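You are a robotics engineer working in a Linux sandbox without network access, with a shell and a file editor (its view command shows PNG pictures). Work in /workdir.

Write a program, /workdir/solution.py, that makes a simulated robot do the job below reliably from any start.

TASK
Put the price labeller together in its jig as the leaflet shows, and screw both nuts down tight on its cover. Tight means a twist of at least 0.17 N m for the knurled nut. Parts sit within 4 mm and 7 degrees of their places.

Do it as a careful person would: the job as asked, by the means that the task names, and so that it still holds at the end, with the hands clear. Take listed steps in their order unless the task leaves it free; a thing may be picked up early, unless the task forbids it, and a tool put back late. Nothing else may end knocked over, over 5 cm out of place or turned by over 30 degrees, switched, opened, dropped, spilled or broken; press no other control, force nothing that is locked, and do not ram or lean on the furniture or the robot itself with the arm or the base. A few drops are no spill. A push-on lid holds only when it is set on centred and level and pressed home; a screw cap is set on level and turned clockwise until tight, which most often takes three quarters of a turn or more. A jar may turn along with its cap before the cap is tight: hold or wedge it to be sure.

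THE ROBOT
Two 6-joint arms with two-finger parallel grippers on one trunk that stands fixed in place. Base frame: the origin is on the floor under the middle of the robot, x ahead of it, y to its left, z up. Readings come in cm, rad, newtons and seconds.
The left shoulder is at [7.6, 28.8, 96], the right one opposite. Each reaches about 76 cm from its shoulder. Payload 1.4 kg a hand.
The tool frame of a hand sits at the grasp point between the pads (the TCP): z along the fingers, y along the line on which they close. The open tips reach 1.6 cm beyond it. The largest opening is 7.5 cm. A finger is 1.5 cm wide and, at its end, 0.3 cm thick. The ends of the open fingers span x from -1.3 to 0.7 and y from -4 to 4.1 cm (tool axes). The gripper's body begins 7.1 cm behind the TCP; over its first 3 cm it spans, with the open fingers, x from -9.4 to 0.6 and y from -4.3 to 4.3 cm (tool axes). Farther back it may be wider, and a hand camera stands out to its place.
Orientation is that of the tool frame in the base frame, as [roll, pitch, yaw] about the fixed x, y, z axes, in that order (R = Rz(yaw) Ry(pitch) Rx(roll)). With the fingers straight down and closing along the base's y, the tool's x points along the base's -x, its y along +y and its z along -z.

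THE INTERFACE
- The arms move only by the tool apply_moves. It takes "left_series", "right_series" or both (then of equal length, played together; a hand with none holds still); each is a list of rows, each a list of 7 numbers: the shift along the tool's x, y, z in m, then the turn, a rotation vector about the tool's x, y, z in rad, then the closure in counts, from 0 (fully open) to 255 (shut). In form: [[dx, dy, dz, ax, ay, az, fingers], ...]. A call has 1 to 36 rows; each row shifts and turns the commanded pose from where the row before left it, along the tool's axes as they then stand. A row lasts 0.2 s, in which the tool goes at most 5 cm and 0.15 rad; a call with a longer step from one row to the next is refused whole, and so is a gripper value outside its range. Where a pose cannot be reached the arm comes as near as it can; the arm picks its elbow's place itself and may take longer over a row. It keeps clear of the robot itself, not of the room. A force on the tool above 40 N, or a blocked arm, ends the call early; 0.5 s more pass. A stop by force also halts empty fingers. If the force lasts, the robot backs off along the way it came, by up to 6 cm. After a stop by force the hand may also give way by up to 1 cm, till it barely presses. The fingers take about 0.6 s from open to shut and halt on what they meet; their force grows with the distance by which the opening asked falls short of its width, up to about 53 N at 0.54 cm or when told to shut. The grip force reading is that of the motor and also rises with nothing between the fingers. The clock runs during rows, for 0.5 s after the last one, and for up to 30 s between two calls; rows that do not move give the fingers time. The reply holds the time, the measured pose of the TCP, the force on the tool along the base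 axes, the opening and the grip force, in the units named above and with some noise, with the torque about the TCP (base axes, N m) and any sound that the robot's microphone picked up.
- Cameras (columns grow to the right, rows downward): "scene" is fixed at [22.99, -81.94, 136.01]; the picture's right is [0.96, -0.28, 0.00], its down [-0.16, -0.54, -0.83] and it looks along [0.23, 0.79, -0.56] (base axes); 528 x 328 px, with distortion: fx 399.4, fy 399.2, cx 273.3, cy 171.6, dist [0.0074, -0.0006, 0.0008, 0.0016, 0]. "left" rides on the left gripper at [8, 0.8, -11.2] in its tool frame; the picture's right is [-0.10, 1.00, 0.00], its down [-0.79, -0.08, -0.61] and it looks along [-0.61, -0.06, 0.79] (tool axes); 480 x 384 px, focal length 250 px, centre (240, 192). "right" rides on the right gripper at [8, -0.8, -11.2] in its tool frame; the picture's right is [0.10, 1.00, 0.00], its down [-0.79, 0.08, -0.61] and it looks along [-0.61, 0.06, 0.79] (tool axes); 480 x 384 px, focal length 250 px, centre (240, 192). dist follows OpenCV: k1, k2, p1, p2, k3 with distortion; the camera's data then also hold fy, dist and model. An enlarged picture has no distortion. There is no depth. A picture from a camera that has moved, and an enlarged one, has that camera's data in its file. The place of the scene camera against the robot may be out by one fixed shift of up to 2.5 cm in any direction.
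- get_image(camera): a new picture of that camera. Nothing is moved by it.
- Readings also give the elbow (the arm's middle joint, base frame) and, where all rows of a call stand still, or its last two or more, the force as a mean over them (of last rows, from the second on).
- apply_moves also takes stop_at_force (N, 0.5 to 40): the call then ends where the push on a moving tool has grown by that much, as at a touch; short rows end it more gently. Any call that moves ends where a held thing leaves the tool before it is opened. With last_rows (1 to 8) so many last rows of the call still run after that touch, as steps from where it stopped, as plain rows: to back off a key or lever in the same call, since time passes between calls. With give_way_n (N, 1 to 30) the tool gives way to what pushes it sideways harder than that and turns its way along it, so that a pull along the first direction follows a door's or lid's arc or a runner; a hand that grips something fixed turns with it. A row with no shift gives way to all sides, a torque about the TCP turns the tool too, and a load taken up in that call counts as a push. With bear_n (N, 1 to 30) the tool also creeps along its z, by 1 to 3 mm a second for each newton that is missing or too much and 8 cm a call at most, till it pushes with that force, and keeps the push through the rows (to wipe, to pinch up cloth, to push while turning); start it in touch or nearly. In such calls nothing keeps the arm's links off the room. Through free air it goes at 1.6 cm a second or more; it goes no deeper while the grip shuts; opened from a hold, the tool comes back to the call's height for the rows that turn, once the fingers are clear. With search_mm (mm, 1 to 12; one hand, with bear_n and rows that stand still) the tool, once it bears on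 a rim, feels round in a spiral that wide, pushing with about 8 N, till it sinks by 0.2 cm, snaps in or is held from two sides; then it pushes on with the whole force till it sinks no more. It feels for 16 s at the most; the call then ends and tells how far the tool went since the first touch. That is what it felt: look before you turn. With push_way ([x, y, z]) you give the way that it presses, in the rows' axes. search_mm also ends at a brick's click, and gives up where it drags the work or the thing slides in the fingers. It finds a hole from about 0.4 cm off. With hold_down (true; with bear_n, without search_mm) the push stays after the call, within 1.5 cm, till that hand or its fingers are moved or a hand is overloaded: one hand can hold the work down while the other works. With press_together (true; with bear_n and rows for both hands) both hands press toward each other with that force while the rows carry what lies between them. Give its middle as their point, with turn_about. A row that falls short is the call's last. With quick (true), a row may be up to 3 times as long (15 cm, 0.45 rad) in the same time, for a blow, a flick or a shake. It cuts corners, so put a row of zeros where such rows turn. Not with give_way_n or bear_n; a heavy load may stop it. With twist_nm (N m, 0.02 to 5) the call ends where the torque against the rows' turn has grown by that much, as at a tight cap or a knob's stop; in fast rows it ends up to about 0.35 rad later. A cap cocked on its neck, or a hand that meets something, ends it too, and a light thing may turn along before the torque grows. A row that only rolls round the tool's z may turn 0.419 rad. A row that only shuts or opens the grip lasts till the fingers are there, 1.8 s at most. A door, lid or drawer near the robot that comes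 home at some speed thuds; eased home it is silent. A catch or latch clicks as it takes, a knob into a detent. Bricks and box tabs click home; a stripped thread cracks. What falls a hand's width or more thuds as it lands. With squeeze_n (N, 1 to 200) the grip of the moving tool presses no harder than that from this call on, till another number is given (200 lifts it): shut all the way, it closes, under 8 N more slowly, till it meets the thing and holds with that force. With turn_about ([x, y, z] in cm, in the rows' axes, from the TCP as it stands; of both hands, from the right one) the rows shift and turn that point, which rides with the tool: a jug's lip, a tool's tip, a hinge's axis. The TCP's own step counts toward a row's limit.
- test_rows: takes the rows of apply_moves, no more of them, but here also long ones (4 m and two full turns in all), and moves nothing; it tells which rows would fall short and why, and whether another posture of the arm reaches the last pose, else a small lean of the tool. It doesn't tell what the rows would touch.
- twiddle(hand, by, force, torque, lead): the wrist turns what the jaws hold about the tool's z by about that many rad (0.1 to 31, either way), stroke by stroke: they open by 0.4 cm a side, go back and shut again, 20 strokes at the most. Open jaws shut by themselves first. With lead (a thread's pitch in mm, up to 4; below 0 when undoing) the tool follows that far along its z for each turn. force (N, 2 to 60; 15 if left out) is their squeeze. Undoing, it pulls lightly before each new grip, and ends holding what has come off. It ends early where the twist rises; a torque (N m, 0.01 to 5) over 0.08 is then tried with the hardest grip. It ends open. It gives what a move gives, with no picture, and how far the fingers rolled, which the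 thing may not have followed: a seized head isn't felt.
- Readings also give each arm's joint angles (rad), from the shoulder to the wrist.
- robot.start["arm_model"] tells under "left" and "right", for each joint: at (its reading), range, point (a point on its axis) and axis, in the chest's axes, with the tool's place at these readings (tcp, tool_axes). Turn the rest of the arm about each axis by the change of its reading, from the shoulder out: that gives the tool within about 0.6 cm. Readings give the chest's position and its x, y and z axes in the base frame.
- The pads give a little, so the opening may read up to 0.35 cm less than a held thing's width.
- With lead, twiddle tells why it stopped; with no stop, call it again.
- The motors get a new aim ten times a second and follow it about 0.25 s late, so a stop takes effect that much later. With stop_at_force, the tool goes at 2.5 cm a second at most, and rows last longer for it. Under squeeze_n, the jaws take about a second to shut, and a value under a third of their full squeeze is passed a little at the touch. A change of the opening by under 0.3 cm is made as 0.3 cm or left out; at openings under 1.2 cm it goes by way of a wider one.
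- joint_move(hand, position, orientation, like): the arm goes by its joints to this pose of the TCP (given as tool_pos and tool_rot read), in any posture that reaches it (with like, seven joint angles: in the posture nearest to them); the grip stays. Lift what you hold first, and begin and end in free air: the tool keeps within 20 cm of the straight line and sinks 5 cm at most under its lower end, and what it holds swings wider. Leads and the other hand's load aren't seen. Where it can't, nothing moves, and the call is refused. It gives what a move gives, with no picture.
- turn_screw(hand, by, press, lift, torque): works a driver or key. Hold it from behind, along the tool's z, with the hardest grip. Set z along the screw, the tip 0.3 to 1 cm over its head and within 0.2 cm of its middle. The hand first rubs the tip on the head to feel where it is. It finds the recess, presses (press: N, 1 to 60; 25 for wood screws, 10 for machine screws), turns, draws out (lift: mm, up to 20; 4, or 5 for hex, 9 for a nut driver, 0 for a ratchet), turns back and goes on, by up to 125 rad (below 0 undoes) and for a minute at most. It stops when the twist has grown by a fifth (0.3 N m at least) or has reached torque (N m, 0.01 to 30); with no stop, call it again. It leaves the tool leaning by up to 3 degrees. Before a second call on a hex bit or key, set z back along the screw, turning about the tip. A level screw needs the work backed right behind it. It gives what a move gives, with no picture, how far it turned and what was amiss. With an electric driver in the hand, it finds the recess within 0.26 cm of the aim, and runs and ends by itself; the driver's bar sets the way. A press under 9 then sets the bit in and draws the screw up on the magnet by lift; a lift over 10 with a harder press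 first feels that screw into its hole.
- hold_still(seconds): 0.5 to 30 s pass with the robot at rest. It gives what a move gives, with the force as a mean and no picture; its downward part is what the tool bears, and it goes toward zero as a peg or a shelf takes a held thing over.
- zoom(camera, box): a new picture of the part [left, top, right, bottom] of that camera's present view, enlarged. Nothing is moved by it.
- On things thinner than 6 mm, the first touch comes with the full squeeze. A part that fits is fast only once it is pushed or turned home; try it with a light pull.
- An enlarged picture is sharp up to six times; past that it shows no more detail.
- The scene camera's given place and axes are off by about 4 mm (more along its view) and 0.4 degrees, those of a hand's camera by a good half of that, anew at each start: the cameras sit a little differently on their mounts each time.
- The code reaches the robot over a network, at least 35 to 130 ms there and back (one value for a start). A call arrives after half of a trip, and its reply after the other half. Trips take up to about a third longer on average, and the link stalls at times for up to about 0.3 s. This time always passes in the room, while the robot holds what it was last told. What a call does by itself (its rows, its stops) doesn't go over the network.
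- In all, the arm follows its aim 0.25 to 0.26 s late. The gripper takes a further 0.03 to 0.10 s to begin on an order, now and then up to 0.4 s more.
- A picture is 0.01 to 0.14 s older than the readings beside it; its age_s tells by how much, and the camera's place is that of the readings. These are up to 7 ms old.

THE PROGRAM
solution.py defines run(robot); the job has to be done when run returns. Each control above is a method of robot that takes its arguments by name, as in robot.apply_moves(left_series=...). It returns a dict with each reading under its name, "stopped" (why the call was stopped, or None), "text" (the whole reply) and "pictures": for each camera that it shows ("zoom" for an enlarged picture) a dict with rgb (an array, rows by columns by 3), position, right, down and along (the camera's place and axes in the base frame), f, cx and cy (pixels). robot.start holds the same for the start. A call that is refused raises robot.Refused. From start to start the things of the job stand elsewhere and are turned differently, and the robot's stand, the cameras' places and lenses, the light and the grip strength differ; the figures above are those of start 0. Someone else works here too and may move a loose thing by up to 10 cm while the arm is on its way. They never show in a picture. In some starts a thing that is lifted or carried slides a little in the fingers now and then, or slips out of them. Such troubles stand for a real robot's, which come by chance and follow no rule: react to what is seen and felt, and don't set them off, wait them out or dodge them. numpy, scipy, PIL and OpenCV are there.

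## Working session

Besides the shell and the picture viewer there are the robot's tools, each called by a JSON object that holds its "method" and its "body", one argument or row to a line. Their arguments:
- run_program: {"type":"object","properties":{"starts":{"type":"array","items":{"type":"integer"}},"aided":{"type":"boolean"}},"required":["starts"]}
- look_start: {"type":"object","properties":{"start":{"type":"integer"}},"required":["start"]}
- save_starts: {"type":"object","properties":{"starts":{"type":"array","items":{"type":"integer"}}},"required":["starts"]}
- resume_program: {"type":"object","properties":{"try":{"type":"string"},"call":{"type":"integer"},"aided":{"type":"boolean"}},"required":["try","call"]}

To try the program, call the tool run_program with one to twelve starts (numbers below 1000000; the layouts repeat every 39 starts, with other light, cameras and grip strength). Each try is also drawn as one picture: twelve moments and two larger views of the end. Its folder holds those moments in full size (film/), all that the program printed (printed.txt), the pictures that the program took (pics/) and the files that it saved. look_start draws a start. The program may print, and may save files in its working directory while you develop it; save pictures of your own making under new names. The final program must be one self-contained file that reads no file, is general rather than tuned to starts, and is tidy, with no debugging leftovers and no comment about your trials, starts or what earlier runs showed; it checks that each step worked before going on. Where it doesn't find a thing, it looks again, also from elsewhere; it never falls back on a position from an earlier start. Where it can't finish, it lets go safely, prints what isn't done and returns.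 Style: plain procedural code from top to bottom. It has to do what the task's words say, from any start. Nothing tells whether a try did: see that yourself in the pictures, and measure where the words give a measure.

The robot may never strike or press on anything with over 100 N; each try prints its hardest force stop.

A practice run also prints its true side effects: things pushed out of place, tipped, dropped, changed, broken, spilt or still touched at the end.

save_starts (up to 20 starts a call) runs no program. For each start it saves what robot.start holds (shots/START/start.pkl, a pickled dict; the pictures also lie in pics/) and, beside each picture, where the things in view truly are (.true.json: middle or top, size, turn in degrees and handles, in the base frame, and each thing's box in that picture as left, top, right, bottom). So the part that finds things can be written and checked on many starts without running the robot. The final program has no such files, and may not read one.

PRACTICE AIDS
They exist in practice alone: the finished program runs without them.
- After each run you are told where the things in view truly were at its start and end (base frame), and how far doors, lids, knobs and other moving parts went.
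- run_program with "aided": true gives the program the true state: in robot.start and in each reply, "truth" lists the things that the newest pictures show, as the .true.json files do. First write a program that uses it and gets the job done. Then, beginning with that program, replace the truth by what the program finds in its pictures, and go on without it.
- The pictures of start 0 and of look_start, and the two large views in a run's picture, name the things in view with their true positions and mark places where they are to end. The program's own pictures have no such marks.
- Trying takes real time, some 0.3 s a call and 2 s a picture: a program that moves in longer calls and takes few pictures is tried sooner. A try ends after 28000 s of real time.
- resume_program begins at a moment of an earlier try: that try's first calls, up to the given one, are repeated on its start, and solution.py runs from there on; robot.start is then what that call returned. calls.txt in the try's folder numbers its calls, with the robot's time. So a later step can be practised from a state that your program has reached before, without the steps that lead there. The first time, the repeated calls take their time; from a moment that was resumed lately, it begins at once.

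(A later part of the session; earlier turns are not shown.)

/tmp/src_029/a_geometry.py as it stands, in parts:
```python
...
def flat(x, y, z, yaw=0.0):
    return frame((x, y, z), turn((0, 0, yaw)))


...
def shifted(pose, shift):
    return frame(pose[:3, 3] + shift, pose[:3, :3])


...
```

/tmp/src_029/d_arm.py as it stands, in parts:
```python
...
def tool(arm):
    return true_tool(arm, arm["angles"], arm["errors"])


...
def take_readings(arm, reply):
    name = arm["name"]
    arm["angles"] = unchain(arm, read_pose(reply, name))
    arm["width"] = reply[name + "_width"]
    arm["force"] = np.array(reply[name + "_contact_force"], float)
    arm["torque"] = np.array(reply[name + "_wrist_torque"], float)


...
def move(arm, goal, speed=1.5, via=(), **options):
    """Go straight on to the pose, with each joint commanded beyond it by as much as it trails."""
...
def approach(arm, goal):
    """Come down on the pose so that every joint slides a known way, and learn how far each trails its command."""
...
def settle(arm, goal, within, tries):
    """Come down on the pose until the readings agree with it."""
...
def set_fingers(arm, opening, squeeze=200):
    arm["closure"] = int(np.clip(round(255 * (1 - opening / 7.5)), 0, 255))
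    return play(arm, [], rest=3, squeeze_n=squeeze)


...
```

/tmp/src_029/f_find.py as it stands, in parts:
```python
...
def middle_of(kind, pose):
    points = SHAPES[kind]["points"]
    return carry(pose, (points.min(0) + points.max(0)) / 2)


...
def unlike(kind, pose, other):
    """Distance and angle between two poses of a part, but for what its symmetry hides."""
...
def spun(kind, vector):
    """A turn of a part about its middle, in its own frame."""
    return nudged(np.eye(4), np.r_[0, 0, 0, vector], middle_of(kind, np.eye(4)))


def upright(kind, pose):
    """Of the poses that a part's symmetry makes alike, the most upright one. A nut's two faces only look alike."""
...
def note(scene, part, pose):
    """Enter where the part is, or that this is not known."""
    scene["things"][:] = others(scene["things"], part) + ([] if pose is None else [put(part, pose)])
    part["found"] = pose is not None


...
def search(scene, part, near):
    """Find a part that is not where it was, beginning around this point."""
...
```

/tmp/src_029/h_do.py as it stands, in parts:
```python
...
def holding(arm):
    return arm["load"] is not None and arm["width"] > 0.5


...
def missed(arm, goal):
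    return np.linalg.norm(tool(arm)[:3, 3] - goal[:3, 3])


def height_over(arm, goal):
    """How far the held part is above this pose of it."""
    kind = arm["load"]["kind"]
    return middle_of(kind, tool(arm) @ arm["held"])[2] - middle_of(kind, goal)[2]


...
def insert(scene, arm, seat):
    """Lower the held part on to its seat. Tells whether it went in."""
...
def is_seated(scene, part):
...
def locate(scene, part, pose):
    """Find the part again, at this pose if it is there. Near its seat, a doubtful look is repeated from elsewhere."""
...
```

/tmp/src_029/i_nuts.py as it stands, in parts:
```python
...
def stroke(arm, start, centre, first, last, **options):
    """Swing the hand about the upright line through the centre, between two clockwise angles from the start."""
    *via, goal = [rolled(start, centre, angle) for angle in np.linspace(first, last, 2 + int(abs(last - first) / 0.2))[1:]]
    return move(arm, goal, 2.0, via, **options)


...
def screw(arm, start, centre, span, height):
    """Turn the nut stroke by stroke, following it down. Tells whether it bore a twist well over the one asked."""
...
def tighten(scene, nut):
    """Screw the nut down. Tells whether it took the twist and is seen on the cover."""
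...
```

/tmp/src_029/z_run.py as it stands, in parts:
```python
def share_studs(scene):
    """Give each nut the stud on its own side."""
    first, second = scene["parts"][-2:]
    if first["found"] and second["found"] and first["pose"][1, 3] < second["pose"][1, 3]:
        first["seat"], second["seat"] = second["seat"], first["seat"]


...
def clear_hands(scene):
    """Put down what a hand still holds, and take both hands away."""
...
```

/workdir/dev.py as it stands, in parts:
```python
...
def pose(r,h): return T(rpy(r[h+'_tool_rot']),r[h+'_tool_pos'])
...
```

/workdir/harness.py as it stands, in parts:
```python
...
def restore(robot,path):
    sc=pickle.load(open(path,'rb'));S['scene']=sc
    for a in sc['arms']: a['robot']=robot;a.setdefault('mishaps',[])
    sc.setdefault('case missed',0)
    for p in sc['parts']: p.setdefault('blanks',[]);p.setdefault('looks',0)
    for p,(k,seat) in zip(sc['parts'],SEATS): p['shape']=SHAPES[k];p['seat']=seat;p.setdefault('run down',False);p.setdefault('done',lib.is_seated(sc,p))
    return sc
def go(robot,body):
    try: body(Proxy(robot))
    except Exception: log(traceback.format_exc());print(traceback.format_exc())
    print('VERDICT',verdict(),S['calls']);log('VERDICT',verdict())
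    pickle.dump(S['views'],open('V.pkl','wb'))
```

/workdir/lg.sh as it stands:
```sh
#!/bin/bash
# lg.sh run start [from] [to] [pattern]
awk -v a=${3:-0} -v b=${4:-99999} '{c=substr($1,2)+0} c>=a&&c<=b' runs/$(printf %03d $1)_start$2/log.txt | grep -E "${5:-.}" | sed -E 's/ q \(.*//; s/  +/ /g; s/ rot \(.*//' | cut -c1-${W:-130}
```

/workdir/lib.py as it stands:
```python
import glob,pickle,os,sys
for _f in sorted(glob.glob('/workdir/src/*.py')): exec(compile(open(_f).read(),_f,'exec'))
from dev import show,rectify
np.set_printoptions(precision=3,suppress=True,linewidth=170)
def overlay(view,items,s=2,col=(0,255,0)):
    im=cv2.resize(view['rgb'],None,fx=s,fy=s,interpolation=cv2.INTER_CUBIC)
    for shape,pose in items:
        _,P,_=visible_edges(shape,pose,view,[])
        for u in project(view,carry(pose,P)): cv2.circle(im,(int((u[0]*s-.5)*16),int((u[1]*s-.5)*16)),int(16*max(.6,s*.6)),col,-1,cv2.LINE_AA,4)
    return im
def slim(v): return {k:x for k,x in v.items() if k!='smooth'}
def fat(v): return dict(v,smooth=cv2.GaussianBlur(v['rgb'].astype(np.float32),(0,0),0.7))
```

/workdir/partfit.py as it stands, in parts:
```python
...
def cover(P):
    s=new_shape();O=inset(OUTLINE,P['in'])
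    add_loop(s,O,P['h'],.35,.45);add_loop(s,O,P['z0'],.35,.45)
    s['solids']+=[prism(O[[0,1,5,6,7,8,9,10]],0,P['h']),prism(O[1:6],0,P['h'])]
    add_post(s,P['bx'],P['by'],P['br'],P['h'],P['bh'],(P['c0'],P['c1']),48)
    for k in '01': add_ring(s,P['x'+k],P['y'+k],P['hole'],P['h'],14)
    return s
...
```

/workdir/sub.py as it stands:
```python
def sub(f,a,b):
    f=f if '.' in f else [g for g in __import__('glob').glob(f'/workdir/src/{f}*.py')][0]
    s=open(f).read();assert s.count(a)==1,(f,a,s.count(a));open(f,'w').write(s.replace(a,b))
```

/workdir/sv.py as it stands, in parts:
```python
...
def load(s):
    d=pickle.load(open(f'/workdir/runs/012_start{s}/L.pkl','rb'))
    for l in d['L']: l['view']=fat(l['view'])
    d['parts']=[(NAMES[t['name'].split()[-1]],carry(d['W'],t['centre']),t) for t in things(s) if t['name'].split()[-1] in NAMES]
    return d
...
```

```bash
cd /workdir && cat src/f_find.py
```

```text
# ---------------------------------------------------------------- recognising the parts

def ramp(value, low, high):
    return np.clip((value - low) / (high - low), 0, 1)


def coils(view, point):
    """How much each pixel looks like the close turns of the spring, if these are as far away as the point."""
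    per_cm = view["f"] / np.linalg.norm(point - view["pose"][:3, 3])
    light = np.log(view["smooth"].mean(2) + 25)
    brush = cv2.getStructuringElement(cv2.MORPH_ELLIPSE, (2 * int(0.19 * per_cm) + 3,) * 2)
    stripes = cv2.morphologyEx(light, cv2.MORPH_CLOSE, brush) - cv2.morphologyEx(light, cv2.MORPH_OPEN, brush)
    stripes = cv2.morphologyEx(cv2.morphologyEx(stripes, cv2.MORPH_OPEN, brush), cv2.MORPH_CLOSE, brush)
    return cv2.GaussianBlur(ramp(stripes, 0.08, 0.3), (0, 0), 0.03 * per_cm)


def colours(view, point):
    """How much each pixel looks like each colour, against the picture's own greys."""
    if "colours" not in view:
        red, green, blue = np.moveaxis(np.log(view["smooth"] + 4), 2, 0)
        warm, cool, light = red - green, blue - green, np.log(view["smooth"].mean(2) + 4)
        free = view["free"] >= min(0.99, view["free"].max())
        greys = (np.abs(warm) < 0.35) & (np.abs(cool) < 0.35) & free
        light = light - np.log(np.median(view["smooth"].max(2)[free]) + 4)
        if greys.sum() > 500:
            warm, cool = warm - np.median(warm[greys]), cool - np.median(cool[greys])
        neutral = ramp(np.maximum(np.abs(warm), np.abs(cool)), 0.35, 0.22)
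        coil = coils(view, point)
        view["colours"] = {
            "blue": ramp(cool - warm, 0.35, 0.6) * ramp(warm, -0.05, -0.2),
            "purple": ramp(cool, 0.25, 0.45) * ramp(warm, 0.05, 0.2),
            "yellow": ramp(cool, -0.4, -0.6) * ramp(warm, 0.55, 0.42),
            "orange": ramp(warm, 0.3, 0.45) * ramp(cool, -0.2, -0.4),
            "brown": ramp(warm - cool, 0.1, 0.3), "pale": neutral * ramp(light, -0.15, 0.1),
            "dark": neutral * ramp(light, -0.3, -0.6), "grey": neutral * ramp(light, 0.05, -0.25),
            "coil": coil * neutral, "plain": 1 - coil}
    return view["colours"]


def plan_layers(view, middle, half, per_cm):
    """Edges (by direction) and colours as seen from above, at a few heights over the table."""
    layers = []
    for height in TABLE + 0.4 + 0.8 * np.arange(4):
        steps = (np.arange(2 * int(half * per_cm) + 1) - int(half * per_cm)) / per_cm
        x, y = np.meshgrid(middle[0] + steps, middle[1] + steps, indexing="ij")
        pixels = project(view, np.dstack([x, y, 0 * x + height]))
        soft = cv2.GaussianBlur(view["smooth"], (0, 0), 0.3 * view["f"] / per_cm / (view["pose"][2, 3] - TABLE))
        seen = (in_picture(view, pixels, 3) & (sample(view["free"], pixels) > 0.99)).astype(np.float32)
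        rgb = sample(soft, pixels)
        down, across = np.gradient(rgb, axis=(0, 1))
        change = np.array([np.linalg.norm(np.cos(angle) * down + np.sin(angle) * across, axis=2)
                           for angle in np.arange(8) * np.pi / 8], np.float32)
        change = np.maximum(change - 0.7 * np.roll(change, 4, axis=0), 0)
        edges = ndimage.grey_dilation(change / (change + 0.035 * rgb.max(2) + 1.5), size=(1, 2, 2)) * 0.6 \
            + 0.4 * change / (change + 0.035 * rgb.max(2) + 1.5)
        maps = {**dict(enumerate(edges)), **{name: sample(image, pixels) for name, image in colours(view, middle).items()}}
        layers.append({"height": height, "maps": {key: (image - 0.2) * seen + 0.2 for key, image in maps.items()}})
    return layers


def gathered(layers, eye, middle, points, keys, per_cm, reach):
    """The mean of the named maps at the points, for every shift of up to so many pixels."""
    total, size = 0.0, len(layers[0]["maps"][0])
    for point, key in zip(points, keys):
        layer = layers[int(np.clip(round((point[2] - layers[0]["height"]) / 0.8), 0, len(layers) - 1))]
        on_layer = point + (point - eye) * (layer["height"] - point[2]) / (point[2] - eye[2])
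        row, column = np.clip(np.rint((on_layer - middle)[:2] * per_cm).astype(int) + size // 2 - reach,
                              0, size - 2 * reach - 1)
        total = total + layer["maps"][key][row:row + 2 * reach + 1, column:column + 2 * reach + 1]
    return total / len(points)


def match(layers, view, shape, poses, middle, half, per_cm):
    """For each pose, the level shift that fits the picture best: (score, shifted pose), the best first."""
    eye, reach, found = view["pose"][:3, 3], int(half * per_cm), []
    for pose in poses:
        score = np.ones((2 * reach + 1,) * 2, np.float32)
        for name, points in shape["paint"].items():
            score *= gathered(layers, eye, middle, carry(pose, points), [name] * len(points), per_cm, reach) ** 0.7
        if score.max() < 0.4:
            continue
        if "rod" not in shape:
            own_eye = carry(inverse(pose), eye)
            points, tangents = outline(shape, own_eye)
            some = np.flatnonzero(~hidden(points, own_eye, shape["solids"]))
            some = some[np.linspace(0, len(some) - 1, min(len(some), 60)).astype(int)]
            points = carry(pose, points[some])
            normals = np.cross(points - eye, tangents[some] @ pose[:3, :3].T)
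            keys = np.rint(np.arctan2(normals[:, 1], normals[:, 0]) * 8 / np.pi).astype(int) % 8
            score *= gathered(layers, eye, middle, points, keys, per_cm, reach) / 0.7
        row, column = np.unravel_index(score.argmax(), score.shape)
        found.append((score.max(), shifted(pose, np.array([row - reach, column - reach, 0]) / per_cm)))
    return sorted(found, key=lambda entry: -entry[0])


def middle_of(kind, pose):
    points = SHAPES[kind]["points"]
    return carry(pose, (points.min(0) + points.max(0)) / 2)


def size_of(kind):
    return np.linalg.norm(np.ptp(SHAPES[kind]["points"], axis=0)[:2]) / 2


def resting_poses(kind, middle):
    """The ways in which the part may lie on this point."""
    ways = {"print head": [((0, 0, 0), 24)] + [(way, 12) for way in ((1.57, 0, 0), (-1.57, 0, 0), (0, 1.57, 0),
                                                                     (0, -1.57, 0), (0, 2.93, 0))],
            "lever": [((0, angle, 0), 72) for angle in (0, np.pi, 1.57, -1.57)],
            "cover": [((0, 0, 0), 120)], "spring": [((0, 0, 0), 24), ((0.3, 0, 0), 24)],
            "nut": [((0, 0, 0), 1), ((0.7, 0, 0), 8), ((1.57, 0, 0), 12)]}
    poses = []
    for way, count in ways.get(kind, [((0, 0, 0), 1), ((1.57, 0, 0), 12)]):
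        for yaw in np.arange(count) * 2 * np.pi / count:
            pose = flat(0, 0, 0, yaw) @ frame(rotation=turn(way))
            lowest = carry(pose, SHAPES[kind]["points"])[:, 2].min()
            poses.append(shifted(pose, np.r_[(middle - middle_of(kind, pose))[:2], middle[2] - lowest]))
    return poses


def guesses(view, kinds, middle, half, per_cm=5):
    """Rough poses of parts of these kinds within so far of the point: (score, kind, pose)."""
    layers = plan_layers(view, middle, half + max(map(size_of, kinds)) + 2, per_cm)
    return [(score, kind, pose) for kind in kinds
            for score, pose in match(layers, view, SHAPES[kind], resting_poses(kind, middle), middle, half, per_cm)]


def fit_part(kind, pose, views, spread, reach, blockers=(), axes=np.eye(3), pivot=None):
    """The part's pose in the views, and how well its edges bear it out."""
    shape, middle = SHAPES[kind], middle_of(kind, pose)
    if "rod" in shape:
        views = [dict(view, smooth=np.dstack([colours(view, middle)["coil"] * 150] * 3)) for view in views]
    pose, score, count = fit_shape(shape, pose, views, spread, reach, middle if pivot is None else pivot, blockers, axes)
    return pose, score * (count > 12)


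def coloured(kind, pose, views, blockers):
    """How well the colours in the views bear out the part at this pose."""
    score = 1.0
    for name, points in SHAPES[kind]["paint"].items():
        points, shares = carry(pose, points), []
        for view in views:
            pixels = project(view, points)
            shown = in_picture(view, pixels) & ~hidden(points, view["pose"][:3, 3], view["blockers"] + list(blockers), 0.1)
            shares += list(sample(colours(view, middle_of(kind, pose))[name], pixels[None])[0][shown])
        score *= min(1.0, 2 * np.mean(shares)) if shares else 1.0
    return score


def wire_edges(eye):
    """The contour of the spring's wire that the eye sees, with weights: the end turns count more, and one more turn
    at either end counts against."""
    radius, wire, eye = 0.52, 0.08, eye - 0.6 * UP
    angle = np.linspace(-15 * np.pi, 15 * np.pi, 255)
    rise = COIL_PITCH / (2 * np.pi)
    middles = np.c_[radius * np.cos(angle), rise * angle, -radius * np.sin(angle)]
    tangents = unit(np.c_[-radius * np.sin(angle), rise + 0 * angle, -radius * np.cos(angle)])
    sides = np.cross(tangents, unit(eye - middles))
    points = np.vstack([middles + wire * unit(sides), middles - wire * unit(sides)])
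    weights = np.tile(np.array([1, 2.5, 0, -2.5])[np.searchsorted((11, 13, 13.2), np.abs(angle) / np.pi)], 2)
    steps = np.arange(-2.4, 2.4, 0.04)
    x, y, z = np.moveaxis(points[:, None] + unit(eye - points)[:, None] * steps[:, None], 2, 0)
    off, out = wrapped(y - rise * np.arctan2(-z, x), COIL_PITCH), np.hypot(x, z) - radius
    within = np.abs(y - off) < 6.5 * COIL_PITCH
    covered = np.where(weights < 0, (within & (out < wire + 0.05)).any(1),
                       (within & (np.hypot(out, off) < 0.85 * wire) & (steps > 0.1)).any(1))
    keep = ~covered & np.tile(np.linalg.norm(sides, axis=1) > 0.5, 2)
    return points[keep] + 0.6 * UP, np.tile(tangents, (2, 1))[keep], weights[keep]


def edge_maps(view, per_cm):
    """How strong the picture's edges are, across each of twelve directions."""
    soft = cv2.GaussianBlur(view["smooth"], (0, 0), max(0.3, 0.018 * per_cm))
    down, across = np.gradient(soft, axis=(0, 1))
    change = np.array([np.linalg.norm(np.cos(angle) * across + np.sin(angle) * down, axis=2)
                       for angle in np.arange(12) * np.pi / 12], np.float32) * max(2, 0.06 * per_cm)
    return np.maximum(change - 0.5 * np.roll(change, 6, axis=0), 0) / (change + 0.24 * soft.max(2) + 8)


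def wire_terms(view, pose, pivot, blockers):
    """Pixels, directions and weights of the wire's contour, and how steps of the pose move the pixels."""
    eye = view["pose"][:3, 3]
    points, tangents, weights = wire_edges(carry(inverse(pose), eye))
    weights = weights * ~hidden(carry(pose, points), eye, view["blockers"] + list(blockers), 0.05)
    pixels, normals, _ = edge_terms(view, pose, points, tangents, pivot)
    moves = np.dstack([project(view, carry(nudged(pose, 0.01 * step, pivot), points)) - pixels for step in np.eye(6)])
    return (pixels, np.rint(np.arctan2(normals[:, 1], normals[:, 0]) * 12 / np.pi).astype(int) % 12,
            weights / max(60, weights[weights > 0].sum()), moves / 0.01)


def wire_scores(maps, terms, steps):
    pixels, directions, weights, moves = terms
    at = (pixels[..., None] + moves @ steps.T).astype(int)
    return weights @ maps[directions[:, None], at[:, 1].clip(0, maps.shape[1] - 1), at[:, 0].clip(0, maps.shape[2] - 1)]


def fit_coils(pose, view, spread, blockers, axes, pivot):
    """Lay the spring's wire on the picture by a random search, for each way in which it may be rolled."""
    maps = edge_maps(view, view["f"] / np.linalg.norm(pivot - view["pose"][:3, 3]))
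    random, scale, starts, found = np.random.default_rng(0), (np.kron(np.eye(2), axes) * spread).T, [], []
    for roll in np.arange(16) * np.pi / 8:
        rolled = pose @ spun("spring", (0, roll, 0))
        steps = random.standard_normal((6000, 6)) * random.choice((0.6, 1, 1.5, 2.5), (6000, 1))
        scores = wire_scores(maps, wire_terms(view, rolled, pivot, blockers), steps @ scale)
        starts += [(scores[k], rolled, steps[k]) for k in np.argsort(-scores)[:3]]
    for _, rolled, first in sorted(starts, key=lambda start: -start[0])[:24]:
        start = nudged(rolled, first @ scale, pivot)
        terms = wire_terms(view, start, pivot, blockers)
        mean, variance = np.zeros(6), np.diag(np.minimum(1, np.repeat([0.06, 0.03], 3) / spread) ** 2)
        for _ in range(6):
            steps = random.multivariate_normal(mean, variance, 250)
            scores = wire_scores(maps, terms, steps @ scale) - 0.008 * np.log1p((steps + first) ** 2).sum(1)
            best = steps[np.argsort(-scores)[:20]]
            mean, variance = best.mean(0), 1.3 * np.cov(best.T) + 0.03 * variance
        found.append((np.sort(scores)[-10:].mean(), nudged(start, mean @ scale, pivot)))
    score, best = max(found, key=lambda entry: entry[0])
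    slant = np.cross(pose[:3, 1], best[:3, 1])
    middle = middle_of("spring", pose)
    return nudged(pose, np.r_[middle_of("spring", best) - middle, slant], middle), min(1.0, 1.7 * score)


def sight_weights(view, point, along=0.1):
    """A view tells far better where a point is across its line of sight than along it."""
    sight = unit(point - view["pose"][:3, 3])
    return np.eye(3) - (1 - along) * np.outer(sight, sight)


def refine_spring(pose, views, blockers):
    """Fit the wire in each view, and meet the lines of sight to both ends. Gives score and pose."""
    middle = middle_of("spring", pose)
    fits = [fit_coils(pose, view, np.array([0.1, 0.15, 0.15, 0.08, 0.001, 0.04]), blockers,
                      upright("spring", pose)[:3, :3], middle) for view in views]
    weights = [sight_weights(view, middle, 0.05) for view in views]
    ends = [np.linalg.solve(sum(weights), sum(weight @ carry(fit[0], (0, y, 0.6)) for weight, fit in zip(weights, fits)))
            for y in (-2, 2)]
    step = np.r_[(ends[0] + ends[1]) / 2 - middle, np.cross(pose[:3, 1], unit(ends[1] - ends[0]))]
    return np.mean([fit[1] for fit in fits]), upright("spring", nudged(pose, step, middle))


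def unlike(kind, pose, other):
    """Distance and angle between two poses of a part, but for what its symmetry hides."""
    distance = np.linalg.norm(middle_of(kind, pose) - middle_of(kind, other))
    if kind in ROUND or kind == "spring":
        axis = 1 if kind == "spring" else 2
        return distance, np.arccos(min(1.0, abs(pose[:3, axis] @ other[:3, axis])))
    return distance, np.linalg.norm(difference(pose, other)[3:])


def spun(kind, vector):
    """A turn of a part about its middle, in its own frame."""
    return nudged(np.eye(4), np.r_[0, 0, 0, vector], middle_of(kind, np.eye(4)))


def upright(kind, pose):
    """Of the poses that a part's symmetry makes alike, the most upright one. A nut's two faces only look alike."""
    if kind == "spring":
        return pose @ spun(kind, (0, np.arctan2(pose[2, 0], pose[2, 2]), 0))
    if kind in ROUND:
        pose = pose @ spun(kind, (np.pi * (pose[2, 2] < 0 and kind != "nut"), 0, 0))
        return pose @ spun(kind, (0, 0, np.arctan2(pose[2, 1], pose[2, 0])))
    return pose


def identify(kind, rough, views, blockers):
    """The best pose of the part near a rough one in views from two sides. Gives score and pose."""
    foot = np.r_[middle_of(kind, rough)[:2], carry(rough, SHAPES[kind]["points"])[:, 2].min()]
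    found = [entry for view in views for entry in guesses(view, [kind], foot, 2.5, 8 if size_of(kind) < 5 else 4)]
    starts = [rough]
    for _, _, pose in sorted(found, key=lambda entry: -entry[0]):
        if len(starts) < 6 and all(np.any(np.array(unlike(kind, pose, other)) > (0.5, 0.28)) for other in starts):
            starts.append(pose)
    tilt = min(0.15, 0.7 / size_of(kind))
    best = max([refine(kind, pose, views, tilt, blockers) for pose in starts], key=lambda entry: entry[0])
    if kind == "lever":
        along = unit(np.array([0.1, 1, 0]))
        alike = [best[1] @ spun(kind, np.pi * ends * UP) @ spun(kind, roll * along) for ends in (0, 1) for roll in (0, np.pi)]
        best = max([best] + [refine(kind, pose, views, tilt, blockers) for pose in alike], key=lambda entry: entry[0])
    if kind == "nut" and best[1][:3, 2] @ rough[:3, 2] < 0:
        best = best[0], upright(kind, best[1] @ spun(kind, (np.pi, 0, 0)))
    return best


def refine(kind, pose, views, tilt, blockers):
    """Fit a rough pose to views whose places disagree a little, and meet the lines of sight. Gives score and pose."""
    pose, score = fit_part(kind, pose, views, [0.3, 0.3, 0.4, tilt, tilt, tilt], 0.7, blockers)
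    for reach in (0.45, 0.2):
        middle, weights, pulls, agreed = middle_of(kind, pose), np.zeros((3, 3)), np.zeros(3), []
        for view in views:
            weight = sight_weights(view, middle)
            single = fit_part(kind, pose, [view], [0.08, 0.2, 0.2, tilt / 8, tilt / 8, tilt / 8], reach, blockers,
                              np.linalg.eigh(weight)[1])[0]
            shift = middle_of(kind, single) - middle
            weights, pulls = weights + weight, pulls + weight @ shift
            agreed.append(dict(view, pose=shifted(view["pose"], -shift)))
        pose = fit_part(kind, pose, agreed, [0.05, 0.05, 0.05, tilt, tilt, tilt], reach, blockers)[0]
        pose = shifted(pose, np.linalg.solve(weights, pulls))
    if kind == "spring":
        return refine_spring(pose, views, blockers)
    score = np.mean([fit_part(kind, pose, [view], np.repeat([0.2, tilt / 4], 3), 0.4, blockers)[1] for view in views])
    pose = upright(kind, pose)
    return score * coloured(kind, pose, views, blockers) * (1 - 0.04 * lean(pose)), pose


def rested(things, kind, pose):
    """The pose made level and set on the table or board, where it nearly is."""
    axis = np.argmax(np.abs(pose[2, :3]))
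    skew = np.cross(pose[:3, axis] * np.sign(pose[2, axis]), UP)
    if np.linalg.norm(skew) < min(0.09, 0.25 / size_of(kind)):
        pose = nudged(pose, np.r_[0, 0, 0, skew], middle_of(kind, pose))
    drop = min(point[2] - support(things, point) for point in carry(pose, SHAPES[kind]["points"]))
    return shifted(pose, -drop * UP) if abs(drop) < 0.6 else pose


# ---------------------------------------------------------------- looking over the table

WINDOWS = ((8, 3), (10, 21), (24, 22), (24, 38), (10, 38), (-3, 38), (-18, 38), (-18, 21), (-3, 20), (-17, 4))
SIDE_VIEWS = (((0.7, 0), (-0.7, 0.35)), ((-0.8, 0), (0.6, 0.35)), ((1.1, 0.1), (-0.2, 0.2)))
SURE, FAIR = 0.68, 0.6
TABLE_EDGE = 26.0


def around(point, half):
    return point + np.array([(x, y, z) for x in (-half, half) for y in (-half, half) for z in (-1, 1)])


def take_turn(scene, arm):
    """Get the other arm out of this one's way."""
    for other in scene["arms"]:
        if other is not arm and not other["parked"] and other["load"] is None:
            park(other)
    arm["parked"] = False
    return arm


def arm_near(scene, point):
    """The arm on the point's side of the jig, with its fingers shut so that they hide little."""
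    arm = take_turn(scene, scene["arms"][int(point[1] < 0.5 * scene["jig"][1, 3])])
    if arm["closure"] < 255:
        set_fingers(arm, 0)
    return arm


def look_from(arm, target, distance, aside, pitch, half=None):
    """A picture of the surroundings of the target, or None if the arm finds no place for it."""
    pose = viewpoint(arm, target, distance, aside, pitch)
    if pose is None or swing(arm, pose):
        return None
    return look(arm, None if half is None else around(target, half))


def find_furniture(scene):
    """Add the leaflet's stand and the two boards to the things."""
    jig = scene["jig"]
    for aside in (0, 0.4, -0.4):
        view = look_from(arm_near(scene, carry(jig, (14, -20, 0))), carry(jig, (14, 0, 1)), 42, aside, -0.15)
        fits = [fit_shape(LEAFLET, jig @ flat(18, y, 0, yaw), [view], [1.5, 2, 0.1, 0.003, 0.003, 0.07], 3)
                for y in (-4, 0, 4) for yaw in (-0.17, 0, 0.17) if view is not None]
        pose, score, _ = max(fits, key=lambda fit: fit[1], default=(None, 0, 0))
        if score > 0.75:
            put(scene["leaflet"], pose)
            break
    for shape, side in zip(BOARDS[::-1], (-1, 1)):
        middle = carry(jig, (-3, 30 * side, 0))
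        for aside in (0, 0.4, -0.4):
            view = look_from(arm_near(scene, middle), middle, 42, aside, -0.15, 22)
            if view is not None:
                poses = [flat(*middle, yaw) for yaw in np.radians(np.arange(-16, 17, 2))]
                pose = match(plan_layers(view, middle, 28, 2), view, shape, poses, middle, 9, 2)[0][1]
                pose, score, _ = fit_shape(shape, pose, [view], [0.5, 0.5, 0.1, 0.004, 0.004, 0.03], 0.8)
                if score > 0.5:
                    scene["things"].append(new_thing("board", shape, flat(*pose[:2, 3], TABLE, heading(pose))))
                    break


def windows(scene):
    """Middles of patches that cover the table around the jig."""
    middles = [carry(scene["jig"], (x, y * side, 0.4)) for side in (1, -1) for x, y in WINDOWS]
    return [np.r_[max(middle[0], 27), middle[1:]] for middle in middles]


def overlook(scene, arm, middle, aside, screens):
    """The pose that shows most of the patch around this point, preferably from this side."""
    points = middle + np.array([(x, y, 0) for x in np.linspace(-11, 11, 9) for y in np.linspace(-11, 11, 9)])
    points, best = points[points[:, 0] > scene["jig"][0, 3] - TABLE_EDGE], (-np.inf, None)
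    for more in (0, 0.4, -0.4, 0.8, -0.8, 1.2, -1.2, 1.6, -1.6):
        pose = viewpoint(arm, middle, 35, aside + more, -0.15)
        if pose is not None and len(points):
            view = eye_of(arm, pose)
            shown = np.all(np.abs(project(view, points) / view["centre"] - 1) < 0.97, 1)
            shown &= ~hidden(points, view["pose"][:3, 3], screens + placed(hand_shape(0.0)["solids"][:-1], pose), 0.25)
            best = max(best, (shown.mean() - 0.06 * abs(more), pose), key=lambda entry: entry[0])
    return best[1]


def scan(scene, middle, kinds, aside=0.0):
    """Note what looks like a part of these kinds in the patch around this point."""
    arm = arm_near(scene, middle)
    screens = [solid for thing in scene["things"] if thing["berth"] for solid in thing["solids"]]
    pose = overlook(scene, arm, middle, aside, screens)
    if pose is None or swing(arm, pose):
        return
    for large in (False, True):
        wanted = [kind for kind in kinds if (size_of(kind) > 5) == large]
        if wanted:
            view = look(arm, around(middle, 22 if large else 11))
            scene["guesses"] += [
                guess for guess in guesses(view, wanted, middle, 12, 4 if large else 5)
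                if guess[0] > 0.5 and not hidden(middle_of(*guess[1:])[None], view["pose"][:3, 3], screens, 0.3)[0]]


def on_jig(scene, point, margin=0.0):
    return np.all(np.abs(carry(inverse(scene["jig"]), point)[:2]) - margin < (7.2, 14.2))


def taken(scene, part, pose):
    """Whether another thing, the jig or the table's edge explains what was seen at this pose."""
    middle = middle_of(part["kind"], pose)
    solids = [solid for thing in others(scene["things"], part) if thing["kind"] in (*SHAPES, "goods", "leaflet")
              for solid in thing["solids"]]
    if middle[0] < scene["jig"][0, 3] - TABLE_EDGE + 1 or on_jig(scene, middle) and not part["handled"]:
        return True
    if part["kind"] == "lever" and on_jig(scene, middle, 0.8):
        sunk = np.mean(clearances(carry(pose, part["shape"]["points"]), scene["case"]["solids"]) < -0.3) > 0.1
        return sunk or 0.5 < lean(pose) < 2.6 and middle[2] < TABLE + RIM
    return clearance(middle[None], solids) < 0.1


def blockers_of(scene, part):
    """What may hide some of this part."""
    return [solid for thing in others(scene["things"], part) if thing["kind"] in (*SHAPES, "case", "hand")
            for solid in thing["solids"]]


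def sight_jig(scene, arm, lift=None):
    """Where the case is by this arm's reckoning in its present posture; it may have been lifted by so much."""
    jig, shape, parts = scene["jig"], CASE, [part for part in scene["parts"] if part["found"]]
    for cover in [part for part in parts if part["kind"] == "cover" and part["done"]]:
        shape, parts = joined(CASE, cover["shape"], inverse(jig) @ cover["pose"]), others(parts, cover)
    blockers = [solid for part in parts for solid in part["solids"]]
    if arm["load"] is not None:
        blockers += placed(arm["load"]["shape"]["solids"], tool(arm) @ arm["held"])
    view = look(arm, case_corners(jig))
    starts = [(jig, 0.004)] + ([] if lift is None else [(shifted(jig, lift), 0.03)])
    fits = [fit_shape(shape, start, [view], np.repeat([0.15, tilt], 3), 0.5, tool(arm)[:3, 3], blockers)
            for start, tilt in starts]
    pose, score, count = max(fits, key=lambda fit: fit[1])
    scene["case missed"] = scene["case missed"] + 1 if score < 0.42 else 0
    if scene["case missed"] > 6:
        raise LookupError("the case is no longer seen in its jig")
    return pose if score >= 0.42 and count > 60 else jig


def examine(scene, part, pose, least):
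    """Look closely from two sides for the part near this pose. Tells whether it is there, and notes how it lies."""
    kind = part["kind"]
    middle, size = middle_of(kind, pose), size_of(kind)
    arm, views = arm_near(scene, middle), []
    part["looks"] += 1
    for aside, pitch in SIDE_VIEWS[part["looks"] % len(SIDE_VIEWS)]:
        view = look_from(arm, middle, 21 if size < 8 else 32, aside, pitch, size + 1.5)
        if view is not None and on_jig(scene, middle):
            view["pose"] = scene["jig"] @ inverse(sight_jig(scene, arm)) @ view["pose"]
        views += [] if view is None else [view]
    score, pose = identify(kind, pose, views, blockers_of(scene, part)) if views else (0, None)
    mishaps = sum(np.linalg.norm(at[:3, 3] - middle) < size + 2 for arm in scene["arms"] for at in arm["mishaps"])
    if score < np.clip(0.4 + 0.1 * mishaps, least, 0.8) or taken(scene, part, pose):
        part["blanks"].append(middle)
        return False
    note(scene, part, pose if on_jig(scene, middle) else rested(scene["things"], kind, pose))
    return True


def note(scene, part, pose):
    """Enter where the part is, or that this is not known."""
    scene["things"][:] = others(scene["things"], part) + ([] if pose is None else [put(part, pose)])
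    part["found"] = pose is not None


def promise(scene, part, score, pose):
    """A guess's score, less where looks were in vain, and at the jig, whose edges look like the lever's."""
    middle = middle_of(part["kind"], pose)
    blanks = sum(np.linalg.norm(middle - blank) < 3 for blank in part["blanks"])
    return score - 0.15 * blanks - 0.25 * (part["kind"] == "lever" and on_jig(scene, middle, 2.5))


def confirm(scene, part, hope, least):
    """Examine the guesses for this part that promise more than the hope, the best first, until one is borne out."""
    kind = part["kind"]
    for _ in range(4):
        likely = [(promise(scene, part, score, pose), pose) for score, other, pose in scene["guesses"] if other == kind]
        likely = [guess for guess in likely if guess[0] > hope and not taken(scene, part, guess[1])]
        if not likely:
            break
        pose = max(likely, key=lambda guess: guess[0])[1]
        scene["guesses"] = [guess for guess in scene["guesses"] if guess[1] != kind or unlike(kind, pose, guess[2])[0] > 2]
        if examine(scene, part, pose, least):
            return True
    return False


def search(scene, part, near):
    """Find a part that is not where it was, beginning around this point."""
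    note(scene, part, None)
    scene["guesses"], part["blanks"] = [], []
    near, middles = np.r_[near[:2], TABLE + 0.4], windows(scene)
    if part["handled"]:
        middles += [carry(scene["jig"], (0, y, z)) for y in (-5, 5) for z in (FLOOR + 0.3, RIM + 0.9)]
    for aside, least in ((0.0, SURE), (0.6, FAIR), (-0.6, FAIR)):
        for middle in [near] + sorted(middles, key=lambda middle: np.linalg.norm(middle - near)):
            scan(scene, middle, [part["kind"]], aside)
            if confirm(scene, part, 0.75, least):
                return True
        if confirm(scene, part, 0.5, least):
            return True
    return False


def survey(scene):
    """Find the parts, those with telling colours first."""
    for middle in windows(scene):
        scan(scene, middle, list(SHAPES))
    for part in sorted(scene["parts"], key=lambda part: part["kind"] in ("print head", "lever", "spring")):
        confirm(scene, part, 0.5, SURE)
```

```bash
cd /workdir && cat sub.py && cat > /tmp/p1.py <<'EOF'
import sys; sys.path.insert(0,'/workdir')
from sub import sub
sub('h_do','''    slid = 0
    for _ in range(7):''','''    for _ in range(7):''')
sub('h_do','''        if not holding(arm) or -0.26 < height < 0.13:
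            return holding(arm)
        before = height_over(arm, goal)
        move(arm, shifted(aimed, (before + 0.55) * UP), 0.3)
        if height > 0 and height_over(arm, goal) < before + 0.22:
            move(arm, aimed, 0.3)
            return holding(arm)
        move(arm, shifted(aimed, 1.5 * UP), squeeze_n=HANDLING["nut"]["squeeze"])
        slid += height < 0
        if slid == 2:
            # A nut that slides down over the thread is upside down.
            arm["held"] = arm["held"] @ spun("nut", (np.pi, 0, 0))
            return False
    return False
''','''        if not holding(arm) or height < 0.13:
            return holding(arm)
        before = height_over(arm, goal)
        move(arm, shifted(aimed, (before + 0.55) * UP), 0.3)
        if height_over(arm, goal) < before + 0.22:
            move(arm, aimed, 0.3)
            return holding(arm)
        move(arm, shifted(aimed, 1.5 * UP), squeeze_n=HANDLING["nut"]["squeeze"])
    return False


def nut_height(nut):
    """How far the nut on its stud still is from the cover."""
    return nut["pose"][2, 3] - TABLE - NUT_DOWN


def note_upside_down(scene, nut):
    """The thread takes only one face of a nut; the other way up, the nut slides down the stud and spins freely."""
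    note(scene, nut, upright("nut", nut["pose"] @ spun("nut", (np.pi, 0, 0))))
''')
sub('i_nuts','''def nut_height(nut):
    """How far the nut still is from the cover."""
    return nut["pose"][2, 3] - TABLE - NUT_DOWN


''','')
sub('h_do','''    if not part["found"]:
        return False
    kind, seat''','''    if not part["found"] or part["pose"][2, 2] < 0:
        return False
    kind, seat''')
sub('h_do','''    if unlike(part["kind"], part["pose"], seat)[0] < 1.5 and not (found and is_seated(scene, part)):''',
'''    if unlike(part["kind"], part["pose"], seat)[0] < 1.5 and pose[2, 2] > 0 and not (found and is_seated(scene, part)):''')
sub('h_do','''        locate(scene, part, part["pose"])
    part["done"]''','''        locate(scene, part, part["pose"])
        if part["kind"] == "nut" and is_seated(scene, part) and nut_height(part) < 0.27:
            note_upside_down(scene, part)
    part["done"]''')
sub('d_arm','''    """Come down on the pose until the readings agree with it."""
    for _ in range(tries):
        if approach(arm, goal):
            return False
        if np.linalg.norm(tool(arm)[:3, 3] - goal[:3, 3]) < within:
            return True
    return False''','''    """Come down on the pose until the readings agree with it, asking a little less at each try."""
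    for allowed in np.linspace(within, at_worst, 6):
        if approach(arm, goal):
            return False
        if np.linalg.norm(tool(arm)[:3, 3] - goal[:3, 3]) < allowed:
            return True
    return False''')
sub('d_arm','def settle(arm, goal, within, tries):','def settle(arm, goal, within, at_worst):')
sub('h_do','not settle(arm, goal, 0.13, 4) and missed(arm, goal) > 0.3:','not settle(arm, goal, 0.13, 0.3):')
sub('h_do','''def missed(arm, goal):
    return np.linalg.norm(tool(arm)[:3, 3] - goal[:3, 3])


''','')
sub('i_nuts','''    if approach(arm, shifted(goal, shift + 1.7 * UP)):
        return None
    settle(arm, shifted(goal, shift), 0.1, 4)
    return (shifted(start, shift), centre + shift) if missed(arm, arm["goal"]) < 0.25 and arm["in_step"] else None
''','''    if approach(arm, shifted(goal, shift + 1.7 * UP)) or not settle(arm, shifted(goal, shift), 0.1, 0.28):
        return None
    return shifted(start, shift), centre + shift
''')
sub('i_nuts','''    """Turn the nut stroke by stroke, following it down. Tells whether it bore a twist well over the one asked."""
    if stroke(arm, start, centre, span / 2, 0):
        return False''','''    """Turn the nut stroke by stroke, following it down. It ends "tight", "halted" or still turning "free"."""
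    if stroke(arm, start, centre, span / 2, 0):
        return "halted"''')
sub('i_nuts','''        if not arm["in_step"] or stroke(arm, pose, centre, at, 0):
            return False''','''        if not arm["in_step"] or stroke(arm, pose, centre, at, 0):
            return "halted"''')
sub('i_nuts','''                return True
        if not turned:
            return False
        set_fingers(arm, NUT_OPENING)
    return False
''','''                return "tight"
        if not turned:
            return "halted"
        set_fingers(arm, NUT_OPENING)
    return "free"
''')
sub('i_nuts','''    for _ in range(5):
        way = plan_strokes''','''    idle = 0
    for _ in range(8):
        way = plan_strokes''')
sub('i_nuts','''        tight = stance is not None and screw(arm, *stance, span, max(0.0, nut_height(nut)))
''','''        outcome = "halted" if stance is None else screw(arm, *stance, span, max(0.0, nut_height(nut)))
''')
sub('i_nuts','''        if locate(scene, nut, flat(*nut["pose"][:2, 3], TABLE + NUT_DOWN)) and tight and nut_height(nut) < 0.25:
            return True
    return False''','''        down = locate(scene, nut, flat(*nut["pose"][:2, 3], TABLE + NUT_DOWN)) and abs(nut_height(nut)) < 0.25
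        if down and outcome == "tight":
            return True
        idle += down and outcome == "free"
        if idle == 2:
            idle = 0
            note_upside_down(scene, nut)
    return False''')
EOF
python3 /tmp/p1.py && grep -n "settle(\|missed(" src/*.py
cat >> harness.py <<'EOF'
def resync(sc,robot):
    for a in sc['arms']:
        take_readings(a,robot.start);a.update(command=a['angles'].copy(),goal=tool(a),in_step=False,parked=False,load=None,closure=int(np.clip(round(255*(1-a['width']/7.5)),0,255)))
EOF
cat > solution.py <<'EOF'
import sys; sys.path.insert(0,'/workdir')
from harness import *
def body(robot):
    sc=restore(robot,'/workdir/runs/029_start0/scene_7.pkl');resync(sc,robot)
    S['cap']=400
    lib.share_studs(sc)
    nut=sc['parts'][7]
    lib.search(sc,nut,middle_of('nut',nut['pose']))
    print(lib.tighten(sc,nut))
    lib.clear_hands(sc)
def run(robot): go(robot,body)
EOF
sed -n 570,577p runs/029_start0/calls.txt | cut -c1-120
```

```text
def sub(f,a,b):
    f=f if '.' in f else [g for g in __import__('glob').glob(f'/workdir/src/{f}*.py')][0]
    s=open(f).read();assert s.count(a)==1,(f,a,s.count(a));open(f,'w').write(s.replace(a,b))
src/d_arm.py:235:def settle(arm, goal, within, at_worst):
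src/h_do.py:86:    if approach(arm, shifted(goal, over)) or not settle(arm, goal, 0.13, 0.3):
src/i_nuts.py:46:    if approach(arm, shifted(goal, shift + 1.7 * UP)) or not settle(arm, shifted(goal, shift), 0.1, 0.28):
570 1056.0 s zoom
571 1058.8 s apply_moves
572 1058.9 s zoom
573 1062.6 s apply_moves
574 1062.8 s zoom
575 1066.8 s apply_moves
576 1069.0 s apply_moves
577 1071.7 s apply_moves
```

{"method": "resume_program", "body": {
  "try": "029_start0",
  "call": 574,
  "aided": true
}}

```text
start 0: the program ran to its end; ended at 1477 s after 211 calls; force stops 0; side effects: none; picture: runs/030_start0/film.png
truly, at the start (base frame, cm): label roll middle [69.9, 25.2, 75.6], turned -19.0 degrees; feed wheel middle [35.4, 15.9, 75.0], turned -136.0 degrees; ink roller middle [35.4, 27.7, 75.0], turned 15.0 degrees; print head middle [55.0, 25.5, 75.9], turned -90.0 degrees; return spring middle [36.5, 4.5, 74.6], turned 179.0 degrees; squeeze lever middle [41.7, -6.2, 75.0], turned -68.0 degrees; labeller cover middle [53.5, -38.6, 76.1], turned 1.0 degrees; knurled nut middle [34.8, -4.0, 74.6], turned -125.0 degrees; knurled nut middle [66.2, -11.7, 74.6], turned -49.0 degrees; labeller case middle [56.2, -8.9, 77.3], turned -90.0 degrees; labeller jig middle [56.0, -9.0, 75.2], turned -90.0 degrees; labeller parts board middle [53.5, 21.0, 75.2], turned -90.0 degrees
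truly, at the end (base frame, cm): label roll middle [57.6, -7.4, 76.8], turned -48.0 degrees; feed wheel middle [53.4, -3.8, 76.7], turned -160.0 degrees; ink roller middle [53.4, 0.2, 76.7], turned -9.0 degrees; return spring middle [57.5, -14.5, 77.3], turned -90.0 degrees; squeeze lever middle [52.1, -13.8, 76.7], turned -93.0 degrees; labeller cover middle [56.2, -9.0, 78.4], turned -90.0 degrees; knurled nut middle [34.8, -4.0, 74.6], turned -125.0 degrees; knurled nut middle [53.4, -13.8, 76.5], turned 86.0 degrees; cover board middle [53.4, -35.3, 74.8], turned -89.0 degrees; bleach ticket middle [58.6, 52.2, 77.1], turned -90.0 degrees; labeller parts board middle [53.5, 21.0, 75.2], turned -90.0 degrees; bathroom cleaner ticket middle [58.6, 61.8, 77.1], turned -90.0 degrees
truly, parts that move: yellow display tray left inner wall turns from 90 (shut) to 0 (open) degrees: 0 at the start, 0 to 0 on the way, 0 at the end; yellow display tray left outer wall turns from 90 (shut) to 0 (open) degrees: 0 at the start, 0 to 0 on the way, 0 at the end; yellow display tray left back ear turns from 90 (shut) to 0 (open) degrees: 0 at the start, 0 to 0 on the way, 0 at the end
False
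VERDICT head 1 roller 1 wheel 1 lever 4!! spring 1 roll 1 cover 0 nut 132!! nut 75!! 211
```

```bash
cd /workdir && ./lg.sh 30 0 0 300 'PLAN|pick|start_nut|identify|SEARCH|TAKE|STOP|DONE|FAILED|LIFTS|STROKES|SCREW|TIGHT|sight nut 0.[0-5]|DRIFT|TEXT'
```

```text
[9] identify nut 1.00 (11.3,-5.7,0.3) y78 T0
[9] SEARCH nut True
[9] PLAN nut right cost 1.3 pitch 42 open 3.6 seat
[13] sight nut 0.00 NONE
[20] pick nut True w 2.31/2.36
[38] start_nut True
[50] identify nut 0.99 (1.6,-10.3,4.9) y-102 T1
[50] PLAN nut right cost 5.7 pitch 61 open 3.6 via (-20.0,0.0,1.8) y78 T92
[60] pick nut True w 2.31/2.36
[72] identify nut 0.98 (-19.8,2.5,0.9) y-64 T180
[72] PLAN nut left cost 5.8 pitch 49 open 3.6 via (-14.0,26.0,2.6) y-104 T90
[82] pick nut True w 2.28/2.36
[94] identify nut 0.88 (-14.1,26.3,2.3) y-104 T89
[94] PLAN nut left cost 2.5 pitch -21 open 3.6 via (-20.0,14.0,1.5) y136 T16
[102] pick nut True w 2.31/2.36
[114] identify nut 0.93 (-20.1,14.6,0.9) y-38 T1
[114] PLAN nut right cost 0.8 pitch 21 open 3.6 seat
[123] pick nut True w 2.25/2.36
[153] start_nut True
[165] identify nut 0.99 (1.6,-10.2,4.9) y-114 T1
[165] PLAN nut right cost 5.7 pitch 61 open 3.6 via (-20.0,0.0,2.3) y-14 T91
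[175] pick nut True w 2.22/2.36
[177] DRIFT squeeze lever [ 52.5 -13.8 76.7 -90. ] [ 52.1 -13.8 76.7 -93. ] 0
[177] STOPPED apply_moves stopped in row 7 (right hand): the held thing left the tool; the commanded pose is now the measured one
[187] identify nut 0.13 (-4.7,-4.7,8.5) y108 T99
[197] identify nut 0.82 (-2.5,-4.9,2.5) y175 T94
[197] SEARCH nut True
[197] PLAN nut none
[203] identify nut 0.94 (-2.5,-4.8,2.4) y-3 T89
[203] PLAN nut none
[209] identify nut 0.94 (-2.5,-4.8,2.4) y175 T91
[209] FAILED nut (-41.9,53.8,-31.6) t=1470
[209] NOT TIGHT [([34.8, -4.0, 74.6], -125.0, 0), ([53.4, -13.8, 76.5], 86.0, 90)]
```

View /workdir/runs/030_start0/film.png

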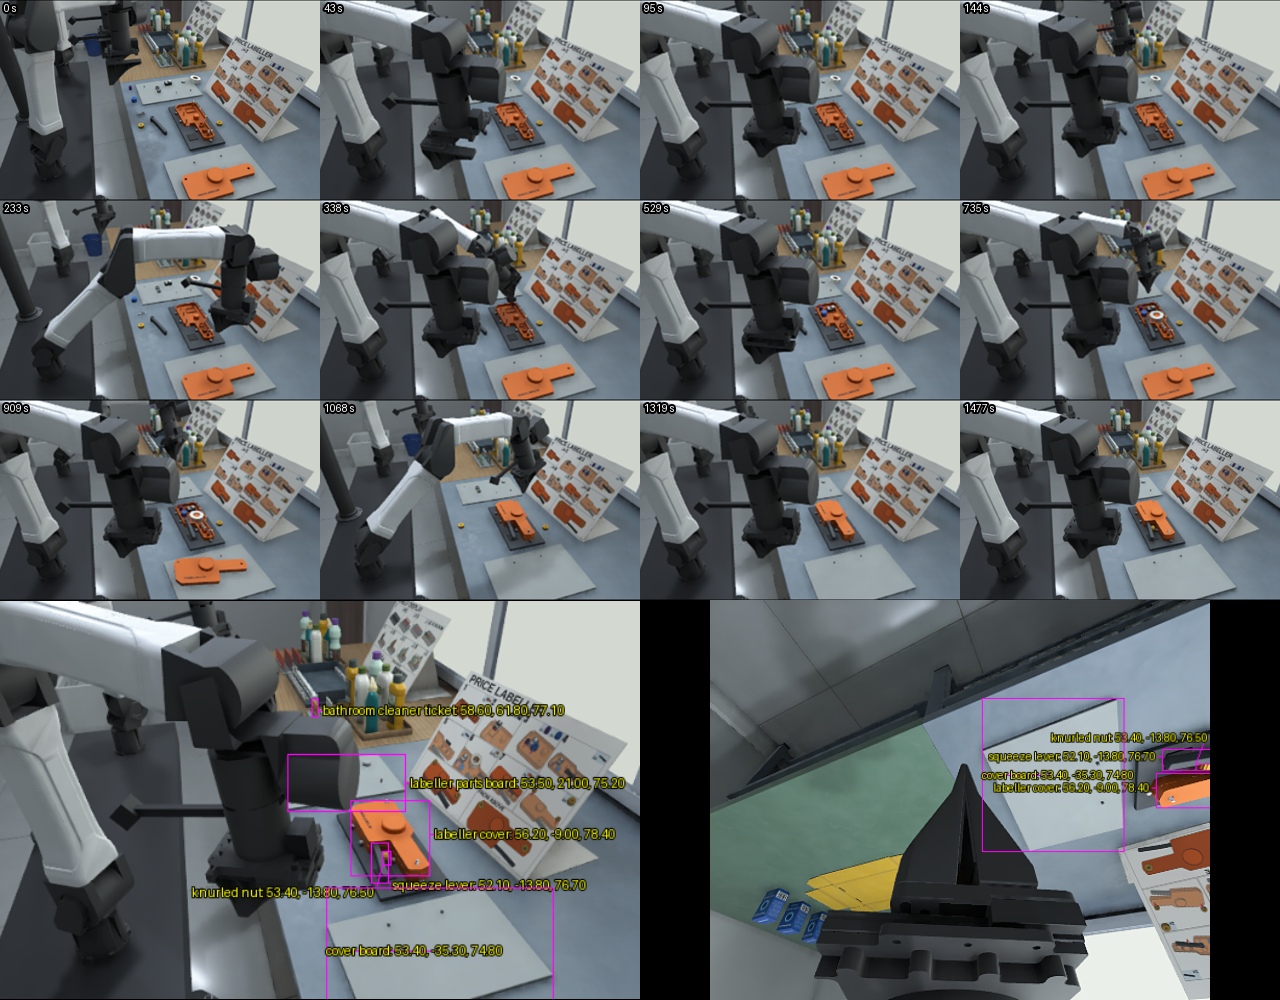

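```bash
cd /workdir && for d in runs/0[12]*_start* runs/030_start0; do f=$d/log.txt; [ -f $f ] && awk -v d=${d##runs/} '/PLAN/{p=$3" "$6" "$7" "$8} /pick /{k=$0} /held thing left/{print d,$1,p,$6,$7, "|", k}' $f; done | cut -c1-150; echo; for d in runs/02[5-9]_start*; do echo -n "${d##runs/}:$(grep -c 'pick .* True' $d/log.txt) "; done; echo; python3 - <<'EOF'
import pickle,numpy as np
V=pickle.load(open('/workdir/runs/030_start0/V.pkl','rb'))
last=None
for v in V:
    t=[(x['centre'],x['yaw'],x['tilt']) for x in v['truth'] if 'nut' in x['name'] and abs(x['centre'][0]-34.8)+abs(x['centre'][1]+4)>.5]
    if t and t!=last: print(v['call'],t);last=t
EOF
```

```text
016_start3 [87]  row 13 | 
016_start3 [87]  (50.0,-100.0,60.0) lag | 
016_start3 [92]  row 18 | 
016_start3 [92]  (40.0,20.0,60.0) lag | 
016_start3 [97]  row 13 | 
016_start3 [97]  (70.0,-30.0,-30.0) lag | 
016_start3 [102]  row 13 | 
016_start3 [102]  (20.0,-20.0,10.0) lag | 
016_start3 [107]  row 9 | 
016_start3 [107]  (20.0,-30.0,50.0) lag | 
019_start3 [114] nut 1.2 pitch 35 row 24 | [10]   pick nut True w 2.30/2.36
019_start3 [114] nut 1.2 pitch 35 (0.0,0.0,0.0) w0.00 | [10]   pick nut True w 2.30/2.36
020_start6 [392] nut 0.6 pitch 14 row 13 | [368]   pick nut True w 2.30/2.36
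027_start12 [171] head 1.6 pitch 28 row 3 | [159]   pick head True w 2.32/2.35
028_start13 [414] cover 1.6 pitch 35 row 8 | [346]   pick roll True w 5.51/5.60
028_start13 [634] nut 1.1 pitch 35 row 6 | [468]   pick nut True w 2.26/2.36
028_start13 [659] nut 1.2 pitch 35 row 6 | [634]   pick nut False w 1.07/2.36
029_start0 [434] cover 1.6 pitch 28 row 6 | [432]   pick cover True w 4.83/5.00
029_start0 [558] nut 1.3 pitch 42 row 4 | [556]   pick nut True w 2.25/2.36
030_start0 [177] nut 5.7 pitch 61 row 7 | [175]   pick nut True w 2.22/2.36

025_start2:2 026_start5:2 027_start0:6 027_start10:2 027_start11:1 027_start12:6 027_start13:6 027_start3:9 027_start6:9 027_start9:8 028_start10:10 028_start11:3 028_start12:10 028_start13:9 028_start16:3 028_start18:10 028_start5:11 028_start9:10 029_start0:11 029_start11:10 029_start14:9 029_start15:9 029_start16:10 029_start17:9 029_start19:10 029_start7:10 Traceback (most recent call last):
  File "<stdin>", line 5, in <module>
TypeError: 'NoneType' object is not iterable
```

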